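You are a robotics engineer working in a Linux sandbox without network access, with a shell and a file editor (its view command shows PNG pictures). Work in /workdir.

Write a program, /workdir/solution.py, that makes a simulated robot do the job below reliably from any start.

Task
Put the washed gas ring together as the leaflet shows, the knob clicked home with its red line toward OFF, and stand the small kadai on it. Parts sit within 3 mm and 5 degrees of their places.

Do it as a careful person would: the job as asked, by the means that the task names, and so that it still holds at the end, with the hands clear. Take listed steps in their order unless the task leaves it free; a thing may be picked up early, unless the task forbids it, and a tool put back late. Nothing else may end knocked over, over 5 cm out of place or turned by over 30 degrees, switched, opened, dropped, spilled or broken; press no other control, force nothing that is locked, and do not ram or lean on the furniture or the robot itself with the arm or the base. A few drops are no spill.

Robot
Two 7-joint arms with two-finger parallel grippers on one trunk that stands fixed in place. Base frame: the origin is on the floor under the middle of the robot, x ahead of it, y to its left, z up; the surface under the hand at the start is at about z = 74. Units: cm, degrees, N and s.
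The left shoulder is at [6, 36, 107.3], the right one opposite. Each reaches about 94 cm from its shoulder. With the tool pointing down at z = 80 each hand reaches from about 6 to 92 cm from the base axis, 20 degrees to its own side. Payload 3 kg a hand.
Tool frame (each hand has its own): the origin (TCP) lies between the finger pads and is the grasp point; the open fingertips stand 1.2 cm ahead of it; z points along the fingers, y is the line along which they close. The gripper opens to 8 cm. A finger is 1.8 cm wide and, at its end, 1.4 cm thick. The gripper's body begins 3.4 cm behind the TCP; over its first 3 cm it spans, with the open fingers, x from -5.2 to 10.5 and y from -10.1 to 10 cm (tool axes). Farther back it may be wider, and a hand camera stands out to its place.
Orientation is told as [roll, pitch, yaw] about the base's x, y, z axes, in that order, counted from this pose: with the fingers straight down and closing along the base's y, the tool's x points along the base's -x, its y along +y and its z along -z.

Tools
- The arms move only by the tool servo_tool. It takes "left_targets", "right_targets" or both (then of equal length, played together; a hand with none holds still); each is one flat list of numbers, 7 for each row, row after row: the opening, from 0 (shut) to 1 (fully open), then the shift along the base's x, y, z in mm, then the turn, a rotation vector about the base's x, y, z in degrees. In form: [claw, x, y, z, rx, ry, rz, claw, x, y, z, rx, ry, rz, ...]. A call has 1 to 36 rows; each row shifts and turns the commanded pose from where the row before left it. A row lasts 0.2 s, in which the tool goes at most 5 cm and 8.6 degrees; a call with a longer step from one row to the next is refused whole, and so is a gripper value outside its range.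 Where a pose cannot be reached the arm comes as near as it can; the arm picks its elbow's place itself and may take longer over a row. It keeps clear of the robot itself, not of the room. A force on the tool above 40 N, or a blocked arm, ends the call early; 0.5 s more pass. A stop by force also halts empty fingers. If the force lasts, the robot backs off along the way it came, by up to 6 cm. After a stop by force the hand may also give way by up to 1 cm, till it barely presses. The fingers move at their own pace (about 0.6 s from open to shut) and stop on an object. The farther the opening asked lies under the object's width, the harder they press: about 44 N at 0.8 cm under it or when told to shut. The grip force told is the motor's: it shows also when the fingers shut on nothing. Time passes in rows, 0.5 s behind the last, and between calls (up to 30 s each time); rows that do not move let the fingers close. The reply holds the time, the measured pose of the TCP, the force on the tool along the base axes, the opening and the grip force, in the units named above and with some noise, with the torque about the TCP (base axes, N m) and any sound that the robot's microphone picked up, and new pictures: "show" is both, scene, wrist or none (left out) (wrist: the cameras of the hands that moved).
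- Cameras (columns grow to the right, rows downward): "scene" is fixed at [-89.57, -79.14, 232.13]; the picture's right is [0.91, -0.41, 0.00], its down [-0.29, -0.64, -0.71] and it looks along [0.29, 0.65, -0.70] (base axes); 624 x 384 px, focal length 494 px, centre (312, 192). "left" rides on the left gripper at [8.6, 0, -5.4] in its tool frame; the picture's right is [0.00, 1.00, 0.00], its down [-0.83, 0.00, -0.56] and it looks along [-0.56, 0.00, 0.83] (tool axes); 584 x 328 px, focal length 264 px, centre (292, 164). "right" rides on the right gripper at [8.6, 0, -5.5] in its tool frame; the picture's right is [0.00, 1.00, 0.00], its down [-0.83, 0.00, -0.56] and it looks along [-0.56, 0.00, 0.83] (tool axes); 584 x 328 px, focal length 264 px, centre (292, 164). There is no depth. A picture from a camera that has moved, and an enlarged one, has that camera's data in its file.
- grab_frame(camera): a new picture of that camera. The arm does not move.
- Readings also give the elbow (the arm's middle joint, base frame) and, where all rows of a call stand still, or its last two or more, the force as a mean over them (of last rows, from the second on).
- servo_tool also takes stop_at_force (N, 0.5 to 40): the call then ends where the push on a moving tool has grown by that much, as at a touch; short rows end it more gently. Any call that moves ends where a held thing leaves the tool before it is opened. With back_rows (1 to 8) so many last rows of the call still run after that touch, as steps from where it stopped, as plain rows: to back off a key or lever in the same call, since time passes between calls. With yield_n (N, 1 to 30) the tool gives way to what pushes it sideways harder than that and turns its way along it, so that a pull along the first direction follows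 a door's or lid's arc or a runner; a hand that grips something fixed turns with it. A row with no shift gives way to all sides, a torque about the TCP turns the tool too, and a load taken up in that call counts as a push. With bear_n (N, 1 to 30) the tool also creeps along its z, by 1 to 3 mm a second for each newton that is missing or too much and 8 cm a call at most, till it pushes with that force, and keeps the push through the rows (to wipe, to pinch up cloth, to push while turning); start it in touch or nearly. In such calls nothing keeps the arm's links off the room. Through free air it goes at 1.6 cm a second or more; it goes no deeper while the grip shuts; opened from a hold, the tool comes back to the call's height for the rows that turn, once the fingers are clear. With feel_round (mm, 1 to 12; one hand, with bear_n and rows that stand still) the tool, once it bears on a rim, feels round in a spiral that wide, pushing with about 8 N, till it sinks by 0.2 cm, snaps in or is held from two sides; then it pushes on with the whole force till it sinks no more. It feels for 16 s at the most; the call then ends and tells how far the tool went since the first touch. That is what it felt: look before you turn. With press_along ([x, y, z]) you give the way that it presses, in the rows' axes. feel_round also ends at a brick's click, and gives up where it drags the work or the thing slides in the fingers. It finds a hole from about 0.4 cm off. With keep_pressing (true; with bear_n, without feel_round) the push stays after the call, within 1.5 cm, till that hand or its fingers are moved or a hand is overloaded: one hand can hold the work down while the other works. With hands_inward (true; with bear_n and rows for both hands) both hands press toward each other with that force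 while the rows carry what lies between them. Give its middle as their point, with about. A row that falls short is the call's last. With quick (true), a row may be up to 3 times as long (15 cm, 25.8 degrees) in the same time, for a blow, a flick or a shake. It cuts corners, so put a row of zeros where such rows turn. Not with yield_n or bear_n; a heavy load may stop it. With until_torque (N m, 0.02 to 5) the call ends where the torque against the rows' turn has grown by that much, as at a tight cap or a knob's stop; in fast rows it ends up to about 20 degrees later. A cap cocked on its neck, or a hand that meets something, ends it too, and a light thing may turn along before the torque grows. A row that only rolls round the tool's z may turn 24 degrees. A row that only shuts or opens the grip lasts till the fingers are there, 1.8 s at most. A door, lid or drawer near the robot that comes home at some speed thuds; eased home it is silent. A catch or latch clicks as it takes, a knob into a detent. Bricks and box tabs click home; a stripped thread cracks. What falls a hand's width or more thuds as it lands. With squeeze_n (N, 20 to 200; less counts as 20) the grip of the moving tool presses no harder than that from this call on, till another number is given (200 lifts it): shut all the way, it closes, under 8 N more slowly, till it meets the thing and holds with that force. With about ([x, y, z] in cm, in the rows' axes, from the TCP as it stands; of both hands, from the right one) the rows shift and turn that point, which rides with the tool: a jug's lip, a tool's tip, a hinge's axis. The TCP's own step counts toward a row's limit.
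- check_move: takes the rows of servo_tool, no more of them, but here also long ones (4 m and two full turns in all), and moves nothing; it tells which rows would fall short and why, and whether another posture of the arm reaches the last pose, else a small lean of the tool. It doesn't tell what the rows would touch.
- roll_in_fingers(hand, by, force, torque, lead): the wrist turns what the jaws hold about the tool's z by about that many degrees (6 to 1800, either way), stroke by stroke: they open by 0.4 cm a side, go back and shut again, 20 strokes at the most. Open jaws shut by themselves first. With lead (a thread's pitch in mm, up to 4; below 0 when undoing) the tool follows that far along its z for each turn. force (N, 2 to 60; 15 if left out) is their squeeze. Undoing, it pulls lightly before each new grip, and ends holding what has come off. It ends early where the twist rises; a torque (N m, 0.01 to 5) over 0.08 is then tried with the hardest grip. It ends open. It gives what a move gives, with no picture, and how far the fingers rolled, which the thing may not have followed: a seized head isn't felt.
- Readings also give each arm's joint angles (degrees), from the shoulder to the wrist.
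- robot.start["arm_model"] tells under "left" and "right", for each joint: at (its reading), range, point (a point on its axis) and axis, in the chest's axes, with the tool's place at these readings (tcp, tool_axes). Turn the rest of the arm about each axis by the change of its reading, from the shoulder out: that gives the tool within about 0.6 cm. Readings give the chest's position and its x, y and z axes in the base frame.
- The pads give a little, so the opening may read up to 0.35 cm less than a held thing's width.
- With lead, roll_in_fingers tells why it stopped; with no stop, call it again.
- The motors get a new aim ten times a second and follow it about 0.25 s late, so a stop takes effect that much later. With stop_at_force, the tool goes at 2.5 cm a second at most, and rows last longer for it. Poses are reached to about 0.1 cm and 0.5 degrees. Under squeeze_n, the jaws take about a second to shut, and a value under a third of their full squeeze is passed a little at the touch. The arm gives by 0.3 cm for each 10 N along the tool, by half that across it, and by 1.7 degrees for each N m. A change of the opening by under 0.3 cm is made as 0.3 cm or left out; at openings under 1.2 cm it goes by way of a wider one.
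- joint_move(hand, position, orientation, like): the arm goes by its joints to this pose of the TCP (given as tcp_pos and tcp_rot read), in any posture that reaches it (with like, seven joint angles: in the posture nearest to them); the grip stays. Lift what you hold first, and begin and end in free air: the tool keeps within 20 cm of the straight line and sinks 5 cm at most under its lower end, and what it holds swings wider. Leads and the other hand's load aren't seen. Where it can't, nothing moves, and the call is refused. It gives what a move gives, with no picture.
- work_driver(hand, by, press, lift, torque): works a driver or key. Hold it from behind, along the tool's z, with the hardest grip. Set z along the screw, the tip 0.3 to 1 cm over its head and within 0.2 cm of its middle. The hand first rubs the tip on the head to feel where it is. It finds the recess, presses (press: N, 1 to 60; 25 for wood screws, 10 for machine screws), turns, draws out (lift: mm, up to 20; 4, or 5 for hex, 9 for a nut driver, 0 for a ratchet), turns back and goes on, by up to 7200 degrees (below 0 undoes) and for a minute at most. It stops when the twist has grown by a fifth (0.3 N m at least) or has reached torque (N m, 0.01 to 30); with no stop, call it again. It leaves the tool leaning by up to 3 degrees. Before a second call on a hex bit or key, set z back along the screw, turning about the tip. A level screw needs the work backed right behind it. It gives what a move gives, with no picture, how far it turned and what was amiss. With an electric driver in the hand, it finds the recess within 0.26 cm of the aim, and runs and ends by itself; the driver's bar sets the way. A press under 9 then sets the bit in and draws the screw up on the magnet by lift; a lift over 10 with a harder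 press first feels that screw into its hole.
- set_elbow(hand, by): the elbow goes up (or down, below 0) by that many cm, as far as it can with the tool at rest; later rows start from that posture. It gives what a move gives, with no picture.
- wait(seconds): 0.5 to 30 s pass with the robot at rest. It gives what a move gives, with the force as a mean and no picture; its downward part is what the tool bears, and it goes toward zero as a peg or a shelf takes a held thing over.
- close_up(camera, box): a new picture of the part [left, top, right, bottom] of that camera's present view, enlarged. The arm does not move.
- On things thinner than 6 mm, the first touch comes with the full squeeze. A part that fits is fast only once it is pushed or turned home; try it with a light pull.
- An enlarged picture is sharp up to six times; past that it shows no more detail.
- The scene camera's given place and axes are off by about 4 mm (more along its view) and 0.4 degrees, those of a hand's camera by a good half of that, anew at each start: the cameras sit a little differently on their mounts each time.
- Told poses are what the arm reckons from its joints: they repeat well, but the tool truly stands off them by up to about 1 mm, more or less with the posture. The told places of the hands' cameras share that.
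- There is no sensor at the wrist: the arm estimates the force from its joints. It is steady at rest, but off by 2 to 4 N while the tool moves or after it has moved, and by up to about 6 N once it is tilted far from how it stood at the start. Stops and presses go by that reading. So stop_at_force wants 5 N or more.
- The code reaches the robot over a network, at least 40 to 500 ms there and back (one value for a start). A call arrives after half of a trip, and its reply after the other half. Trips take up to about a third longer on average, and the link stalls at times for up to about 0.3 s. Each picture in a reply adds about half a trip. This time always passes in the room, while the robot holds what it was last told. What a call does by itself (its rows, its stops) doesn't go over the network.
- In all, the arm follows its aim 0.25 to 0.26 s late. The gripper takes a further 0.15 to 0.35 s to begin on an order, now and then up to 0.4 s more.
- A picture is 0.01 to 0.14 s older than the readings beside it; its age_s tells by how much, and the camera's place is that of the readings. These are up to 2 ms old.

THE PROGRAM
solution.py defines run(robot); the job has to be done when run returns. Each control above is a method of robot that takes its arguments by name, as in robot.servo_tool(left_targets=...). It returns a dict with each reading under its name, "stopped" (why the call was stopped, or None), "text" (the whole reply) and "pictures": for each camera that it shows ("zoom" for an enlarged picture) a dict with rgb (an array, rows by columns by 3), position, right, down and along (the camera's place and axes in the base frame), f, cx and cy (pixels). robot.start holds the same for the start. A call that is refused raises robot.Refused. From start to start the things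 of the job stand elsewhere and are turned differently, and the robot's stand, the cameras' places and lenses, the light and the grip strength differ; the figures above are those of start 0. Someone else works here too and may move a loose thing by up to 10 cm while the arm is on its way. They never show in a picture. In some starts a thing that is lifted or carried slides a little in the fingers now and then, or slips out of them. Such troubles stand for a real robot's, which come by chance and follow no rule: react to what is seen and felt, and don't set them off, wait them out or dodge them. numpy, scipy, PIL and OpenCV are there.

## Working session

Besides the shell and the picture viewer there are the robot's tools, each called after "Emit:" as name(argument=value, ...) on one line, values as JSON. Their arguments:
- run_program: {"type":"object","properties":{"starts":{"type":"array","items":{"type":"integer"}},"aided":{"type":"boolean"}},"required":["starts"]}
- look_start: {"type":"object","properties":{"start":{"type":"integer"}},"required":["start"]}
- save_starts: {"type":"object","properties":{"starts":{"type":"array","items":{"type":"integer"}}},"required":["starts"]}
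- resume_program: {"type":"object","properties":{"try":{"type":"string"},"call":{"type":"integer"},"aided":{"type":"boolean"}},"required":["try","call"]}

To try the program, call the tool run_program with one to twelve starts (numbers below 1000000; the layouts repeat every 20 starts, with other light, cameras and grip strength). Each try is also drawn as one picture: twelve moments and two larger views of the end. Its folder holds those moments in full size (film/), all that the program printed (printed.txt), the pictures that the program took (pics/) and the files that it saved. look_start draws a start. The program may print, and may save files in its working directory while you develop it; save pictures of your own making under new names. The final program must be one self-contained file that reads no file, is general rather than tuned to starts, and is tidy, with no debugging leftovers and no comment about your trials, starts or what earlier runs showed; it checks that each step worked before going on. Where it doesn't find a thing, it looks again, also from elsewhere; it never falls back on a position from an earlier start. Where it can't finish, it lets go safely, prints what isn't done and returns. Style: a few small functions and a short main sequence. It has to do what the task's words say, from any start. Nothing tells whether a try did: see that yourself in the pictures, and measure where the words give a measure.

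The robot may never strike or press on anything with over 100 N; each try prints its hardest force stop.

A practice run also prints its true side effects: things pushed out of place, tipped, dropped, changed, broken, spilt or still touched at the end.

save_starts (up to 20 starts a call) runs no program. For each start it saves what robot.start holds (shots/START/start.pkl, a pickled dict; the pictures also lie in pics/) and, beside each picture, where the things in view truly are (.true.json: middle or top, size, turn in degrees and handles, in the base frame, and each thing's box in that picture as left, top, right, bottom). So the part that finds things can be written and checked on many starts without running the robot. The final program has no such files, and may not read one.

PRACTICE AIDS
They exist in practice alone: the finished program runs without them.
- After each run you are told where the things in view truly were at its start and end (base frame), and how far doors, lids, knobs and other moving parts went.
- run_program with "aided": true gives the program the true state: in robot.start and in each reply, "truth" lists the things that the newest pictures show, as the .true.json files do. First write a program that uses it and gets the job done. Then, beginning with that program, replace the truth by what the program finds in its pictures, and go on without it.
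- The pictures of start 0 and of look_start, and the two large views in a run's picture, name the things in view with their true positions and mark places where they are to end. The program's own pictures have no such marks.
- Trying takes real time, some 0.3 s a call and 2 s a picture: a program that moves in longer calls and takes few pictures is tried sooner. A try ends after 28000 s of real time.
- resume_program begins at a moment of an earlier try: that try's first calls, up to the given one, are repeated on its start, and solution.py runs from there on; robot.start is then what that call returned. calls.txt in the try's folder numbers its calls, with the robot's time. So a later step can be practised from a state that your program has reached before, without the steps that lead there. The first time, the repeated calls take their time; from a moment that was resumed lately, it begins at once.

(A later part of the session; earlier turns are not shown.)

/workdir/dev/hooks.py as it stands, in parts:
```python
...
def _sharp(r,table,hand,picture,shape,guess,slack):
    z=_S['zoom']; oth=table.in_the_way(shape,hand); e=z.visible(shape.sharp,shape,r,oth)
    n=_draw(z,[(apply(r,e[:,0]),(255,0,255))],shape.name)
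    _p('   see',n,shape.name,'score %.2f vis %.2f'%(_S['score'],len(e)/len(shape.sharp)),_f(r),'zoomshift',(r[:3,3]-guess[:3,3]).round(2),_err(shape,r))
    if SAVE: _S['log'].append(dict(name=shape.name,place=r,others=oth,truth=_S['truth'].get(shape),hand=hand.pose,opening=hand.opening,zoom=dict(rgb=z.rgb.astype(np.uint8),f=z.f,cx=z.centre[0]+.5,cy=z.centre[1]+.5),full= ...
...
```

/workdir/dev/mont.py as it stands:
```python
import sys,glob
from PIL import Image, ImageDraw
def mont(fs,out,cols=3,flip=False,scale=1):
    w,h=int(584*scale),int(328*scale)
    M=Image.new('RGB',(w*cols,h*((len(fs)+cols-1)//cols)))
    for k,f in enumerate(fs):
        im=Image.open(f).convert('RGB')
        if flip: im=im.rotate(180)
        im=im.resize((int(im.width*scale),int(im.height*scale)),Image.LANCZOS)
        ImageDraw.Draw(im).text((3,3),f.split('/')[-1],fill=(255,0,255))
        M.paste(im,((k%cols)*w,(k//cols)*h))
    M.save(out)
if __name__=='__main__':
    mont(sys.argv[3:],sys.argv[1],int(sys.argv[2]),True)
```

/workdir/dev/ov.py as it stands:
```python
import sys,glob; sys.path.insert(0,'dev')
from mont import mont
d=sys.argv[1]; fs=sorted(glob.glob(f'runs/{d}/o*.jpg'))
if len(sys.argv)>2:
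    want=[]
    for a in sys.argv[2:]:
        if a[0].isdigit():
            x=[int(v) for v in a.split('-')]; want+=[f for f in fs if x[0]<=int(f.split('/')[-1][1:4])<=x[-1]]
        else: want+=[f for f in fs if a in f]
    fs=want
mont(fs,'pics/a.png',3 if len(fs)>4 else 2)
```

```bash
cd /workdir; cat runs/013_start1/printed.txt | cut -c1-170 | sed 's/zoomshift/zs/'
```

```text
   8.6 #8 trays [('[45.37 48.26 74.00 | 0.0 0.0 89.3]', 28.1, 34.6), ('[47.36 -12.85 74.00 | 0.0 0.0 2.2]', 35.8, 28.1)]
   8.6 #8 survey stove [62.40 21.99 80.00 | 0.0 0.0 -177.2] err [-0.15  0.15 -0.  ] yaw 0.8 truetilt 0
   8.6 #8 survey pot rest [52.50 44.89 74.37 | -0.0 0.0 44.3] err [ 0.   -0.01 -0.03] yaw 0.3 truetilt 0
   8.6 #8 survey drip tray [35.84 53.86 74.41 | 0.0 0.0 0.0] err [ 0.04 -0.04  0.01] yaw 0.0 truetilt 0
   8.6 #8 survey kadai [55.75 -9.56 74.38 | -0.0 0.0 0.5] err [-0.15  0.04 -0.02] yaw 0.5 truetilt 0
   8.6 #8 survey flame ring [34.81 -10.75 74.40 | 0.0 0.0 -0.0] err [-0.09  0.05 -0.  ] yaw 0.0 truetilt 0
   8.6 #8 survey knob [37.16 -25.13 74.40 | -0.0 0.0 162.9] err [-0.04  0.07  0.  ] yaw -5.1 truetilt 0
   8.6 #8 survey burner base [40.54 -2.52 74.40 | 0.0 0.0 -0.0] err [-0.06  0.08 -0.  ] yaw 0.0 truetilt 0
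   8.6 #8 survey burner top [42.02 -16.51 74.40 | 0.0 0.0 -0.0] err [-0.08  0.09 -0.  ] yaw 0.0 truetilt 0
   8.6 #9 grip drip tray left [35.84 53.86 76.09 | 0.0 0.0 -10.0] seat [50.03 17.16 80.00 | -0.0 -0.0 2.8] clear 1.3
  22.9 #15    see o001 drip tray score 0.80 vis 0.86 [35.89 53.90 74.28 | 0.0 0.2 -0.0] zs [-0. -0.  0.]  err [ 0.09  0.   -0.12] yaw 0.0 truetilt 0
  24.6 #18    see o002 drip tray score 0.85 vis 0.77 [35.88 53.89 74.27 | 0.0 -0.0 -0.0] zs [ 0.  0. -0.]  err [ 0.08 -0.01 -0.13] yaw 0.0 truetilt 0
  27.9 #19    ! servo_tool stopped in row 10 (left hand): the force on the tool changed by as much as was asked; the  None
  27.9 #19    feel off [-0.01 -0.01  0.01] F [0.1 0.  0.6]
  31.1 #21    open 0 w 5.48 F [0.1 0.8 0.3]
  33.0 #24    see o003 drip tray score 0.81 vis 0.63 [35.91 53.92 76.30 | -0.1 -0.1 -0.0] zs [ 0.01  0.   -0.  ]  err [ 0.11  0.02 -0.1 ] yaw 0.0 truetilt 0
  33.0 #24    held [0.02 0.02 -1.85 | 0.1 -0.1 9.7] was [-0.00 -0.03 -1.86 | 0.2 -0.1 9.7] w 5.48
  38.6 #28    see o004 drip tray score 0.61 vis 0.63 [44.63 17.77 84.99 | -0.0 -0.0 2.9] zs [-0. -0. -0.]  err [ 0.03 -0.03 -0.11] yaw 0.0 truetilt 0
  38.6 #28    held [0.03 0.02 -1.85 | 0.1 -0.3 9.7] was [0.02 0.02 -1.85 | 0.1 -0.1 9.7] w 5.48
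  38.6 #29    see o005 stove score 0.72 vis 0.47 [62.55 21.93 79.92 | -0.0 0.1 -177.2] zs [ 0.09 -0.02 -0.07]  err [ 0.01  0.09 -0.08] yaw 0.8 truetilt 0
  40.6 #32    see o006 drip tray score 0.66 vis 0.63 [50.21 17.09 83.24 | -0.2 -0.1 2.8] zs [-0.    0.01  0.  ]  err [ 0.11 -0.01 -0.06] yaw 0.0 truetilt 0
  40.6 #32    held [0.02 0.02 -1.84 | -0.0 -0.5 9.6] was [0.03 0.02 -1.85 | 0.1 -0.3 9.7] w 5.48
  43.1 #33    feel off [-0.    0.02  0.01] F [-1.1  0.1  0.7]
  44.9 #34    feel off [ 0.02  0.02 -0.06] F [ 0.5 -0.1 -0.3]
  46.7 #35    feel off [-0.05  0.07  0.08] F [ 0.4 -1.3  0.1]
  51.5 #40    see o007 drip tray score 0.69 vis 0.86 [50.13 17.17 79.85 | 0.2 1.1 2.9] zs [-0.01  0.01 -0.04]  err [ 0.03 -0.03 -0.15] yaw 0.0 truetilt 0
  51.5 #40 SEATED drip tray [-0.05 0.08 -0.15 | 0.2 1.1 0.0]
  51.5 #41 grip burner base left [40.54 -2.52 76.10 | 0.0 0.0 -70.0] seat [50.19 17.10 81.11 | 0.0 -0.1 2.8] clear 0.1
  59.1 #47    see o008 burner base score 0.70 vis 0.81 [40.68 -2.62 74.35 | 0.0 -0.2 -0.0] zs [-0.   -0.01 -0.01]  err [ 0.08 -0.02 -0.05] yaw 0.0 truetilt 0
  60.8 #50    see o009 burner base score 0.74 vis 0.81 [40.67 -2.64 74.34 | 0.0 -0.0 0.0] zs [-0.   -0.   -0.01]  err [ 0.07 -0.04 -0.06] yaw 0.0 truetilt 0
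  63.7 #51    feel off [-0.02 -0.04 -0.05] F [-0.9 -1.2 -0.9]
  66.3 #53    open 0 w 5.33 F [-0.2 -0.6  1. ]
  68.3 #56    see o010 burner base score 0.78 vis 0.67 [40.69 -2.56 76.38 | 0.1 0.1 0.0] zs [-0.  0.  0.]  err [-0.01 -0.06 -0.02] yaw 0.0 truetilt 0
  68.3 #56    held [-0.03 0.01 -1.71 | -0.1 -0.1 70.2] was [-0.02 -0.06 -1.71 | -0.1 -0.2 70.2] w 5.33
  72.8 #60    see o011 burner base score 0.76 vis 0.68 [50.25 17.02 89.11 | 0.2 -0.1 2.8] zs [-0.01  0.01  0.01]  err [ 0.05  0.02 -0.09] yaw 0.0 truetilt 0
  72.8 #60    held [-0.02 0.01 -1.72 | -0.1 -0.0 70.2] was [-0.03 0.01 -1.71 | -0.1 -0.1 70.2] w 5.33
  72.8 #61    see o012 stove score 0.80 vis 0.70 [62.54 21.85 79.95 | -0.1 0.1 -177.7] zs [0.   0.01 0.01]  err [-0.    0.01 -0.05] yaw 0.3 truetilt 0
  74.7 #64    see o013 burner base score 0.74 vis 0.67 [50.12 17.10 84.41 | -0.2 0.2 2.7] zs [-0.01  0.02  0.01]  err [0.02 0.   0.01] yaw 0.0 truetilt 0
  74.7 #64    held [-0.02 0.01 -1.71 | -0.1 -0.1 70.2] was [-0.02 0.01 -1.72 | -0.1 -0.0 70.2] w 5.33
  77.1 #65    feel off [ 0.01 -0.    0.01] F [ 1.2 -1.9 -0.3]
  78.9 #66    feel off [0.04 0.02 0.02] F [ 0.7 -1.6  0. ]
  80.1 #67    ! servo_tool stopped in row 3 (left hand): the force on the tool changed by as much as was asked; the c None
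  80.1 #67    feel off [0.   0.02 0.88] F [-0.2 -0.1 -1.1]
  82.9 #71    see o014 burner base score 0.77 vis 0.68 [50.17 17.09 89.13 | -0.1 0.1 2.7] zs [-0.01  0.02  0.01]  err [ 0.07 -0.01 -0.07] yaw 0.0 truetilt 0
  82.9 #71    held [-0.02 0.01 -1.72 | -0.1 -0.0 70.2] was [-0.02 0.01 -1.71 | -0.1 -0.1 70.2] w 5.33
  82.9 #72    see o015 stove score 0.81 vis 0.70 [62.54 21.81 79.96 | -0.1 0.2 -177.7] zs [0.02 0.01 0.  ]  err [-0.   -0.03 -0.04] yaw 0.3 truetilt 0
  84.8 #75    see o016 burner base score 0.72 vis 0.68 [50.12 17.12 84.37 | 0.3 -0.2 2.7] zs [-0.    0.01  0.  ]  err [ 0.02  0.02 -0.03] yaw 0.0 truetilt 0
  84.8 #75    held [-0.02 0.01 -1.72 | -0.1 -0.0 70.2] was [-0.02 0.01 -1.72 | -0.1 -0.0 70.2] w 5.33
  87.0 #76    feel off [ 0.02 -0.04  0.03] F [-0.1 -1.3  0.7]
  88.8 #77    feel off [-0.06  0.01 -0.06] F [-1.  -0.9 -1. ]
  90.5 #78    feel off [0.04 0.01 0.09] F [-0.5 -1.3  2.1]
  91.9 #79    open 6.8 w 6.85 F [-0.4 -1.4  2.7]
  95.3 #83    see o017 burner base score 0.70 vis 0.81 [50.21 17.10 81.14 | -0.1 -0.1 2.8] zs [ 0.   -0.01 -0.01]  err [ 0.11  0.   -0.06] yaw 0.0 truetilt 0
  95.3 #83 SEATED burner base [0.08 0.01 -0.06 | -0.1 -0.1 0.0]
  95.3 #84    check right hand would fall short: row 8, 9, 10, 11, 12 (row 8: the arm would meet the other arm; short by 3.6 cm and 0.0 degrees; no clear posture reaches 
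  95.3 #85    check right hand would fall short: row 8, 9, 10, 11, 12 (row 8: the arm would meet the other arm; short by 3.6 cm and 0.0 degrees; no clear posture reaches 
  95.3 #86 grip flame ring left [34.81 -10.75 75.90 | 0.0 0.0 -20.0] seat [50.13 17.08 82.72 | 0.0 -0.2 32.3] clear 1.2
 103.1 #92    see o018 flame ring score 0.91 vis 0.78 [34.93 -10.83 74.37 | -0.1 0.1 -0.0] zs [ 0.01 -0.   -0.01]  err [ 0.03 -0.03 -0.03] yaw 0.0 truetilt 0
 104.9 #95    see o019 flame ring score 0.92 vis 0.78 [34.93 -10.83 74.35 | -0.1 0.0 -0.0] zs [ 0.    0.01 -0.  ]  err [ 0.03 -0.03 -0.05] yaw 0.0 truetilt 0
 108.0 #96    feel off [-0.02  0.   -0.04] F [ 0.1 -2.   1.6]
 110.9 #98    open 0 w 5.74 F [ 1.1 -0.4  2.3]
 112.9 #101    see o020 flame ring score 0.89 vis 0.73 [34.98 -10.86 76.36 | -0.1 0.0 -0.0] zs [-0.01  0.    0.  ]  err [-0.02 -0.06 -0.04] yaw 0.0 truetilt 0
 112.9 #101    held [0.01 0.00 -1.49 | -0.3 0.1 20.0] was [-0.00 -0.00 -1.48 | -0.3 0.1 20.0] w 5.74
 118.0 #105    see o021 flame ring score 0.77 vis 0.75 [50.12 17.04 90.55 | 0.0 -0.3 32.4] zs [-0. -0.  0.]  err [ 0.02  0.04 -0.05] yaw 0.0 truetilt 0
 118.0 #105    held [0.00 0.00 -1.65 | -0.2 0.1 19.9] was [0.01 0.00 -1.49 | -0.3 0.1 20.0] w 5.7
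 118.0 #106    see o022 burner base score 0.65 vis 0.81 [50.21 17.16 81.14 | -0.1 -0.1 2.8] zs [-0.    0.01  0.  ]  err [ 0.11  0.06 -0.06] yaw 0.0 truetilt 0
 120.0 #109    see o023 flame ring score 0.75 vis 0.75 [50.21 17.11 86.04 | -0.1 0.3 32.3] zs [-0.01 -0.    0.01]  err [ 0.01  0.01 -0.06] yaw 0.0 truetilt 0
 120.0 #109    held [-0.00 0.00 -1.65 | -0.1 0.2 19.9] was [0.00 0.00 -1.65 | -0.2 0.1 19.9] w 5.7
 122.3 #110    feel off [ 0.01  0.06 -0.09] F [ 0.9 -0.7  1.4]
 123.9 #111    feel off [-0.02  0.06  0.07] F [ 0.7 -1.7 -0.4]
 126.0 #112    ! servo_tool stopped in row 6 (left hand): the force on the tool changed by as much as was asked; the c None
 126.0 #112    feel off [ 0.04 -0.07  0.03] F [-1.3  0.3  1.7]
 127.4 #113    open 7.1 w 7.1 F [-1.1  0.3  1.6]
 130.8 #117    see o024 flame ring score 0.82 vis 0.78 [50.24 17.13 82.79 | -0.1 0.2 32.3] zs [-0.01 -0.    0.03]  err [ 0.04  0.03 -0.01] yaw 0.0 truetilt 0
 130.8 #117 SEATED flame ring [0.01 -0.05 -0.01 | -0.1 0.2 -0.0]
 130.8 #118    check right hand would fall short: row 8, 9, 10, 11, 12 (row 8: the arm would meet the other arm; short by 1.3 cm and 0.0 degrees; no clear posture reaches
 130.8 #119    check right hand would fall short: row 8, 9, 10, 11, 12 (row 8: the arm would meet the other arm; short by 1.2 cm and 1.0 degrees; no clear posture reaches
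 130.8 #120    check right hand would fall short: row 8, 9, 10, 11, 12 (row 8: the arm would meet the other arm; short by 1.5 cm and 0.0 degrees; no clear posture reaches
 130.8 #121 grip burner top left [42.02 -16.51 76.10 | 0.0 0.0 -10.0] seat [50.13 17.08 83.42 | 0.0 -0.2 32.3] clear 1.4
 138.8 #127    see o025 burner top score 0.73 vis 0.72 [42.14 -16.55 74.42 | -0.2 -0.2 0.0] zs [ 0.   -0.02 -0.02]  err [0.04 0.05 0.02] yaw 0.0 truetilt 0
 140.6 #130    see o026 burner top score 0.76 vis 0.70 [42.12 -16.55 74.40 | 0.3 -0.2 0.0] zs [ 0.01 -0.02  0.  ]  err [0.02 0.05 0.  ] yaw 0.0 truetilt 0
 143.6 #131    feel off [ 0.05 -0.02 -0.03] F [-1.5 -0.3  3. ]
 147.0 #133    open 0 w 5.77 F [-0.8 -0.9  0.3]
 149.0 #136    see o027 burner top score 0.75 vis 0.64 [42.26 -16.46 76.39 | 0.2 -1.7 0.0] zs [-0.05  0.01  0.03]  err [ 0.16  0.04 -0.01] yaw 0.0 truetilt 0
 149.0 #136    held [0.11 0.03 -1.74 | -0.0 -1.6 9.7] was [0.02 -0.05 -1.69 | 0.2 -0.1 9.7] w 5.77
 154.6 #140    see o028 burner top score 0.83 vis 0.64 [50.27 17.17 90.88 | -0.4 0.9 32.2] zs [-0.04 -0.02  0.04]  err [0.07 0.07 0.08] yaw 0.0 truetilt 2
 154.6 #140    held [0.08 0.01 -2.30 | -0.2 -0.8 9.8] was [0.11 0.03 -1.74 | -0.0 -1.6 9.7] w 5.74
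 154.6 #141    see o029 flame ring score 0.78 vis 0.72 [50.24 17.14 82.79 | -0.1 0.2 32.3] zs [0.   0.01 0.02]  err [ 0.04  0.04 -0.01] yaw 0.0 truetilt 0
 156.6 #144    see o030 burner top score 0.70 vis 0.64 [50.26 17.07 86.65 | -0.2 -0.2 32.7] zs [-0.02 -0.    0.02]  err [ 0.06 -0.03 -0.05] yaw 0.0 truetilt 1
 156.6 #144    held [0.08 0.01 -2.30 | -0.1 -0.8 9.8] was [0.08 0.01 -2.30 | -0.2 -0.8 9.8] w 5.74
 158.7 #145    feel off [ 0.05 -0.01  0.08] F [-0.7 -1.7 -1.4]
 160.5 #146    feel off [ 0.03 -0.03 -0.05] F [1.8 0.3 1.9]
 162.3 #147    feel off [-0.04  0.04  0.07] F [-0.2 -0.7  1.3]
 163.5 #148    open 7.2 w 7.22 F [ 0.8 -0.5  1.5]
 166.8 #152    see o031 burner top score 0.82 vis 0.62 [50.32 17.23 83.37 | -0.1 1.6 32.6] zs [-0.03 -0.01  0.05]  err [ 0.12  0.03 -0.13] yaw 0.0 truetilt 0
 166.8 #152 SEATED burner top [0.12 0.03 -0.13 | -0.1 1.6 -0.0]
 166.8 #153 grip pot rest left [47.96 49.54 79.77 | 0.0 0.0 -45.7] seat [50.14 17.09 79.92 | -0.0 -0.2 47.3] clear 2.0
 174.4 #159    see o032 pot rest score 0.84 vis 0.80 [52.59 44.86 74.30 | 0.0 -0.1 44.3] zs [-0.01  0.01  0.02]  err [ 0.09 -0.04 -0.1 ] yaw 0.3 truetilt 0
 176.1 #162    see o033 pot rest score 0.81 vis 0.62 [52.60 44.88 74.33 | 0.0 -0.1 44.3] zs [-0.01 -0.01  0.02]  err [ 0.1  -0.02 -0.07] yaw 0.3 truetilt 0
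 179.2 #163    feel off [ 0.01  0.06 -0.08] F [ 0.1 -0.4  0.7]
 182.0 #165    open 0 w 0.41 F [ 1.2  0.5 -0.1]
 184.0 #168    see o034 pot rest score 0.76 vis 0.48 [52.55 44.81 76.27 | 0.3 -0.0 44.2] zs [ 0. -0.  0.]  err [ 0.05 -0.09 -0.03] yaw 0.2 truetilt 0
 184.0 #168    held [6.47 0.01 -5.42 | 0.4 -0.0 90.1] was [6.47 0.02 -5.42 | 0.4 -0.1 90.2] w 0.41
 189.3 #172    see o035 pot rest score 0.74 vis 0.48 [50.05 17.17 87.93 | -0.4 -0.3 47.3] zs [-0.    0.    0.01]  err [ 0.05 -0.03  0.03] yaw 0.3 truetilt 1
 189.3 #172    held [6.47 0.00 -5.43 | 0.5 -0.0 90.1] was [6.47 0.01 -5.42 | 0.4 -0.0 90.1] w 0.41
 189.3 #173    see o036 drip tray score 0.54 vis 0.34 [50.06 17.16 79.84 | 0.3 1.1 2.9] zs [-0.01 -0.02 -0.01]  err [-0.04 -0.04 -0.16] yaw 0.0 truetilt 0
 191.3 #176    see o037 pot rest score 0.72 vis 0.48 [50.11 17.19 83.20 | 0.1 0.2 47.3] zs [-0. -0.  0.]  err [ 0.01 -0.01  0.  ] yaw 0.3 truetilt 0
 191.3 #176    held [6.47 0.00 -5.43 | 0.5 -0.0 90.0] was [6.47 0.00 -5.43 | 0.5 -0.0 90.1] w 0.41
 193.6 #177    feel off [-0.04 -0.1   0.02] F [ 0.5 -0.9 -2.7]
 195.4 #178    feel off [0.   0.04 0.05] F [-0.5 -2.5 -0.7]
 197.2 #179    feel off [0.05 0.03 0.03] F [ 0.9 -1.   0.1]
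 198.5 #180    open 2.8 w 2.77 F [ 0.5 -1.9  2.3]
 201.9 #184    see o038 pot rest score 0.73 vis 0.67 [50.11 17.20 79.91 | 0.1 -0.1 47.2] zs [0. 0. 0.]  err [ 0.01  0.   -0.09] yaw 0.2 truetilt 0
 201.9 #184 SEATED pot rest [0.07 -0.01 -0.09 | 0.1 -0.1 -0.1]
 201.9 #185 grip knob left [37.16 -25.13 76.20 | 0.0 0.0 -87.1] seat [62.41 25.11 80.26 | 0.2 0.1 -87.7] clear 0.2
 210.3 #191    see o039 knob score 0.80 vis 0.77 [37.25 -25.19 74.42 | -0.3 -0.8 166.8] zs [-0.01  0.02 -0.01]  err [0.05 0.01 0.02] yaw -1.2 truetilt 0
 210.3 #192 grip knob left [37.25 -25.19 76.22 | 0.0 0.0 -93.2] seat [62.41 25.11 80.26 | 0.2 0.1 -87.7] clear -0.1
 217.2 #199    see o040 knob score 0.77 vis 0.76 [37.25 -25.20 74.41 | -0.2 -0.4 167.4] zs [0.01 0.02 0.03]  err [0.05 0.   0.01] yaw -0.6 truetilt 0
 219.0 #202    see o041 knob score 0.76 vis 0.76 [37.26 -25.21 74.44 | 0.6 0.1 167.8] zs [-0.   -0.    0.01]  err [ 0.06 -0.01  0.04] yaw -0.2 truetilt 0
 222.2 #203    feel off [ 0.01 -0.07  0.03] F [-0.1 -2.2  0.3]
 224.8 #205    open 0 w 2.85 F [-1.7 -1.5  0.8]
 226.8 #208    see o042 knob score 0.69 vis 0.60 [37.24 -25.23 76.42 | 0.7 0.2 166.7] zs [ 0.    0.   -0.01]  err [ 0.04 -0.03  0.02] yaw -1.3 truetilt 0
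 226.8 #208    held [-0.02 0.01 -1.78 | 0.8 0.4 -100.3] was [0.01 0.10 -1.77 | 0.7 0.2 -99.2] w 2.85
 233.9 #212    see o043 knob score 0.77 vis 0.60 [62.48 25.18 88.27 | -0.0 0.1 -90.0] zs [-0.02 -0.01  0.01]  err [-0.02 -0.02  0.07] yaw -1.0 truetilt 1
 233.9 #212    held [0.00 0.01 -1.79 | 0.7 0.3 -102.2] was [-0.02 0.01 -1.78 | 0.8 0.4 -100.3] w 2.85
 233.9 #213    see o044 stove score 0.73 vis 0.24 [62.53 21.90 79.95 | -0.1 0.2 -177.6] zs [0.   0.01 0.  ]  err [-0.02  0.06 -0.05] yaw 0.4 truetilt 0
 235.8 #216    see o045 knob score 0.76 vis 0.60 [62.40 25.19 83.46 | 0.2 -0.1 -87.5] zs [-0.01 -0.01  0.  ]  err [-0.   -0.01  0.06] yaw -1.5 truetilt 1
 235.8 #216    held [-0.00 0.02 -1.78 | 0.7 0.3 -102.4] was [0.00 0.01 -1.79 | 0.7 0.3 -102.2] w 2.85
 237.9 #217    feel off [ 0.   -0.02  0.03] F [-0.7 -0.7  0.5]
 239.7 #218    feel off [ 0.    0.02 -0.02] F [ 0.1 -1.4  0.4]
 241.8 #219    ! servo_tool stopped in row 6 (left hand): the force on the tool changed by as much as was asked; the c None
 241.8 #219    feel off [-0.01 -0.04  0.27] F [-0.5  0.1  1.6]
 242.6 #220    row [62.4  25.15 82.24] [-0.5  0.2  3.3] 2.85
 243.4 #221    row [62.41 25.14 82.23] [-1.2  0.4  5.6] 2.85
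 244.2 #222    row [62.41 25.14 82.22] [-3.   0.7 10.1] 2.85
 245.0 #223    row [62.42 25.14 82.22] [-4.   1.  11.9] 2.85
 245.8 #224    row [62.42 25.14 82.21] [-5.1  1.2 14.3] 2.85
 246.6 #225    row [62.42 25.14 82.21] [-5.9  1.6 16.3] 2.85
 247.3 #226    row [62.42 25.14 82.2 ] [-6.9  1.6 18.7] 2.85
 248.1 #227    ! servo_tool  snap
 248.1 #227    row [62.36 25.15 82.1 ] [-7.5  0.3 19.6] 2.85
 251.1 #229    open 4.8 w 4.85 F [ 1.3 -1.4  1.4]
 254.5 #233    see o046 knob score 0.84 vis 0.77 [62.39 25.15 80.32 | -0.2 -0.0 -86.7] zs [-0.01 -0.01  0.03]  err [ 0.09 -0.05  0.02] yaw 0.3 truetilt 0
 254.5 #233 SEATED knob [0.04 -0.00 0.02 | -0.2 -0.0 0.9]
 254.5 #234 grip kadai left [48.88 -13.60 77.88 | 19.0 0.0 -59.5] seat [50.11 17.15 85.91 | 0.1 -0.2 2.4] clear 2.0
 263.3 #240    see o047 kadai score 0.85 vis 0.53 [55.86 -9.57 74.39 | 0.5 0.1 0.1] zs [-0.01  0.   -0.01]  err [-0.04  0.03 -0.01] yaw 0.1 truetilt 0
 265.2 #243    see o048 kadai score 0.83 vis 0.26 [55.95 -9.61 74.44 | 0.0 -0.3 -0.2] zs [ 0.06 -0.04  0.04]  err [ 0.05 -0.01  0.04] yaw -0.2 truetilt 0
 268.1 #244    feel off [0.01 0.03 0.03] F [ 0.7 -1.5  1.8]
 270.7 #246    open 0 w 0.3 F [0.9 0.  2.5]
 272.7 #249    see o049 kadai score 0.82 vis 0.13 [56.15 -10.08 76.45 | 1.0 -0.2 -0.4] zs [-0.07  0.11  0.04]  err [ 0.25 -0.08  0.35] yaw 2.6 truetilt 1
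 272.7 #249    held [0.59 6.42 -5.88 | -8.8 16.4 57.8] was [0.05 6.48 -5.94 | -9.3 16.2 57.8] w 0.3
 277.4 #253    see o050 kadai score 0.77 vis 0.13 [50.64 12.90 91.57 | 0.2 -0.0 2.7] zs [ 0.    0.02 -0.  ]  err [ 0.24 -0.1   0.07] yaw 2.7 truetilt 0
 277.4 #253    held [0.53 6.45 -5.87 | -8.5 16.4 57.8] was [0.59 6.42 -5.88 | -8.8 16.4 57.8] w 0.3
 277.4 #254    see o051 pot rest score 0.70 vis 0.21 [50.14 17.20 79.91 | 0.0 -0.1 47.3] zs [-0.02  0.02 -0.  ]  err [ 0.04 -0.   -0.09] yaw 0.3 truetilt 0
 279.4 #257    see o052 kadai score 0.73 vis 0.13 [50.06 17.27 89.27 | 0.3 -0.1 2.6] zs [-0.02  0.    0.  ]  err [ 0.16 -0.03  0.07] yaw 2.6 truetilt 0
 279.4 #257    held [0.52 6.43 -5.86 | -8.6 16.4 57.8] was [0.53 6.45 -5.87 | -8.5 16.4 57.8] w 0.3
 281.8 #258    feel off [ 0.02 -0.    0.02] F [ 0.9 -0.4 -0.9]
 283.6 #259    feel off [ 0.05 -0.04 -0.06] F [ 1.6 -1.9 -1.2]
 285.4 #260    feel off [-0.01 -0.02  0.12] F [ 0.9 -1.   0.5]
 286.8 #261    open 2.8 w 2.77 F [ 2.3 -0.2 -0.6]
 290.1 #265    see o053 kadai score 0.72 vis 0.59 [49.98 17.21 86.01 | 0.5 0.3 2.5] zs [ 0.08 -0.05 -0.02]  err [ 0.08 -0.09  0.01] yaw 2.5 truetilt 0
 290.1 #265 SEATED kadai [-0.15 0.02 0.01 | 0.5 0.3 0.0]
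 298.8 #269 END cpu 12
                                                                                                                                                                          
```

```bash
cd /workdir; python3 dev/ov.py 013_start1 36 42 44 46-53 28
```

```text
(no output)
```

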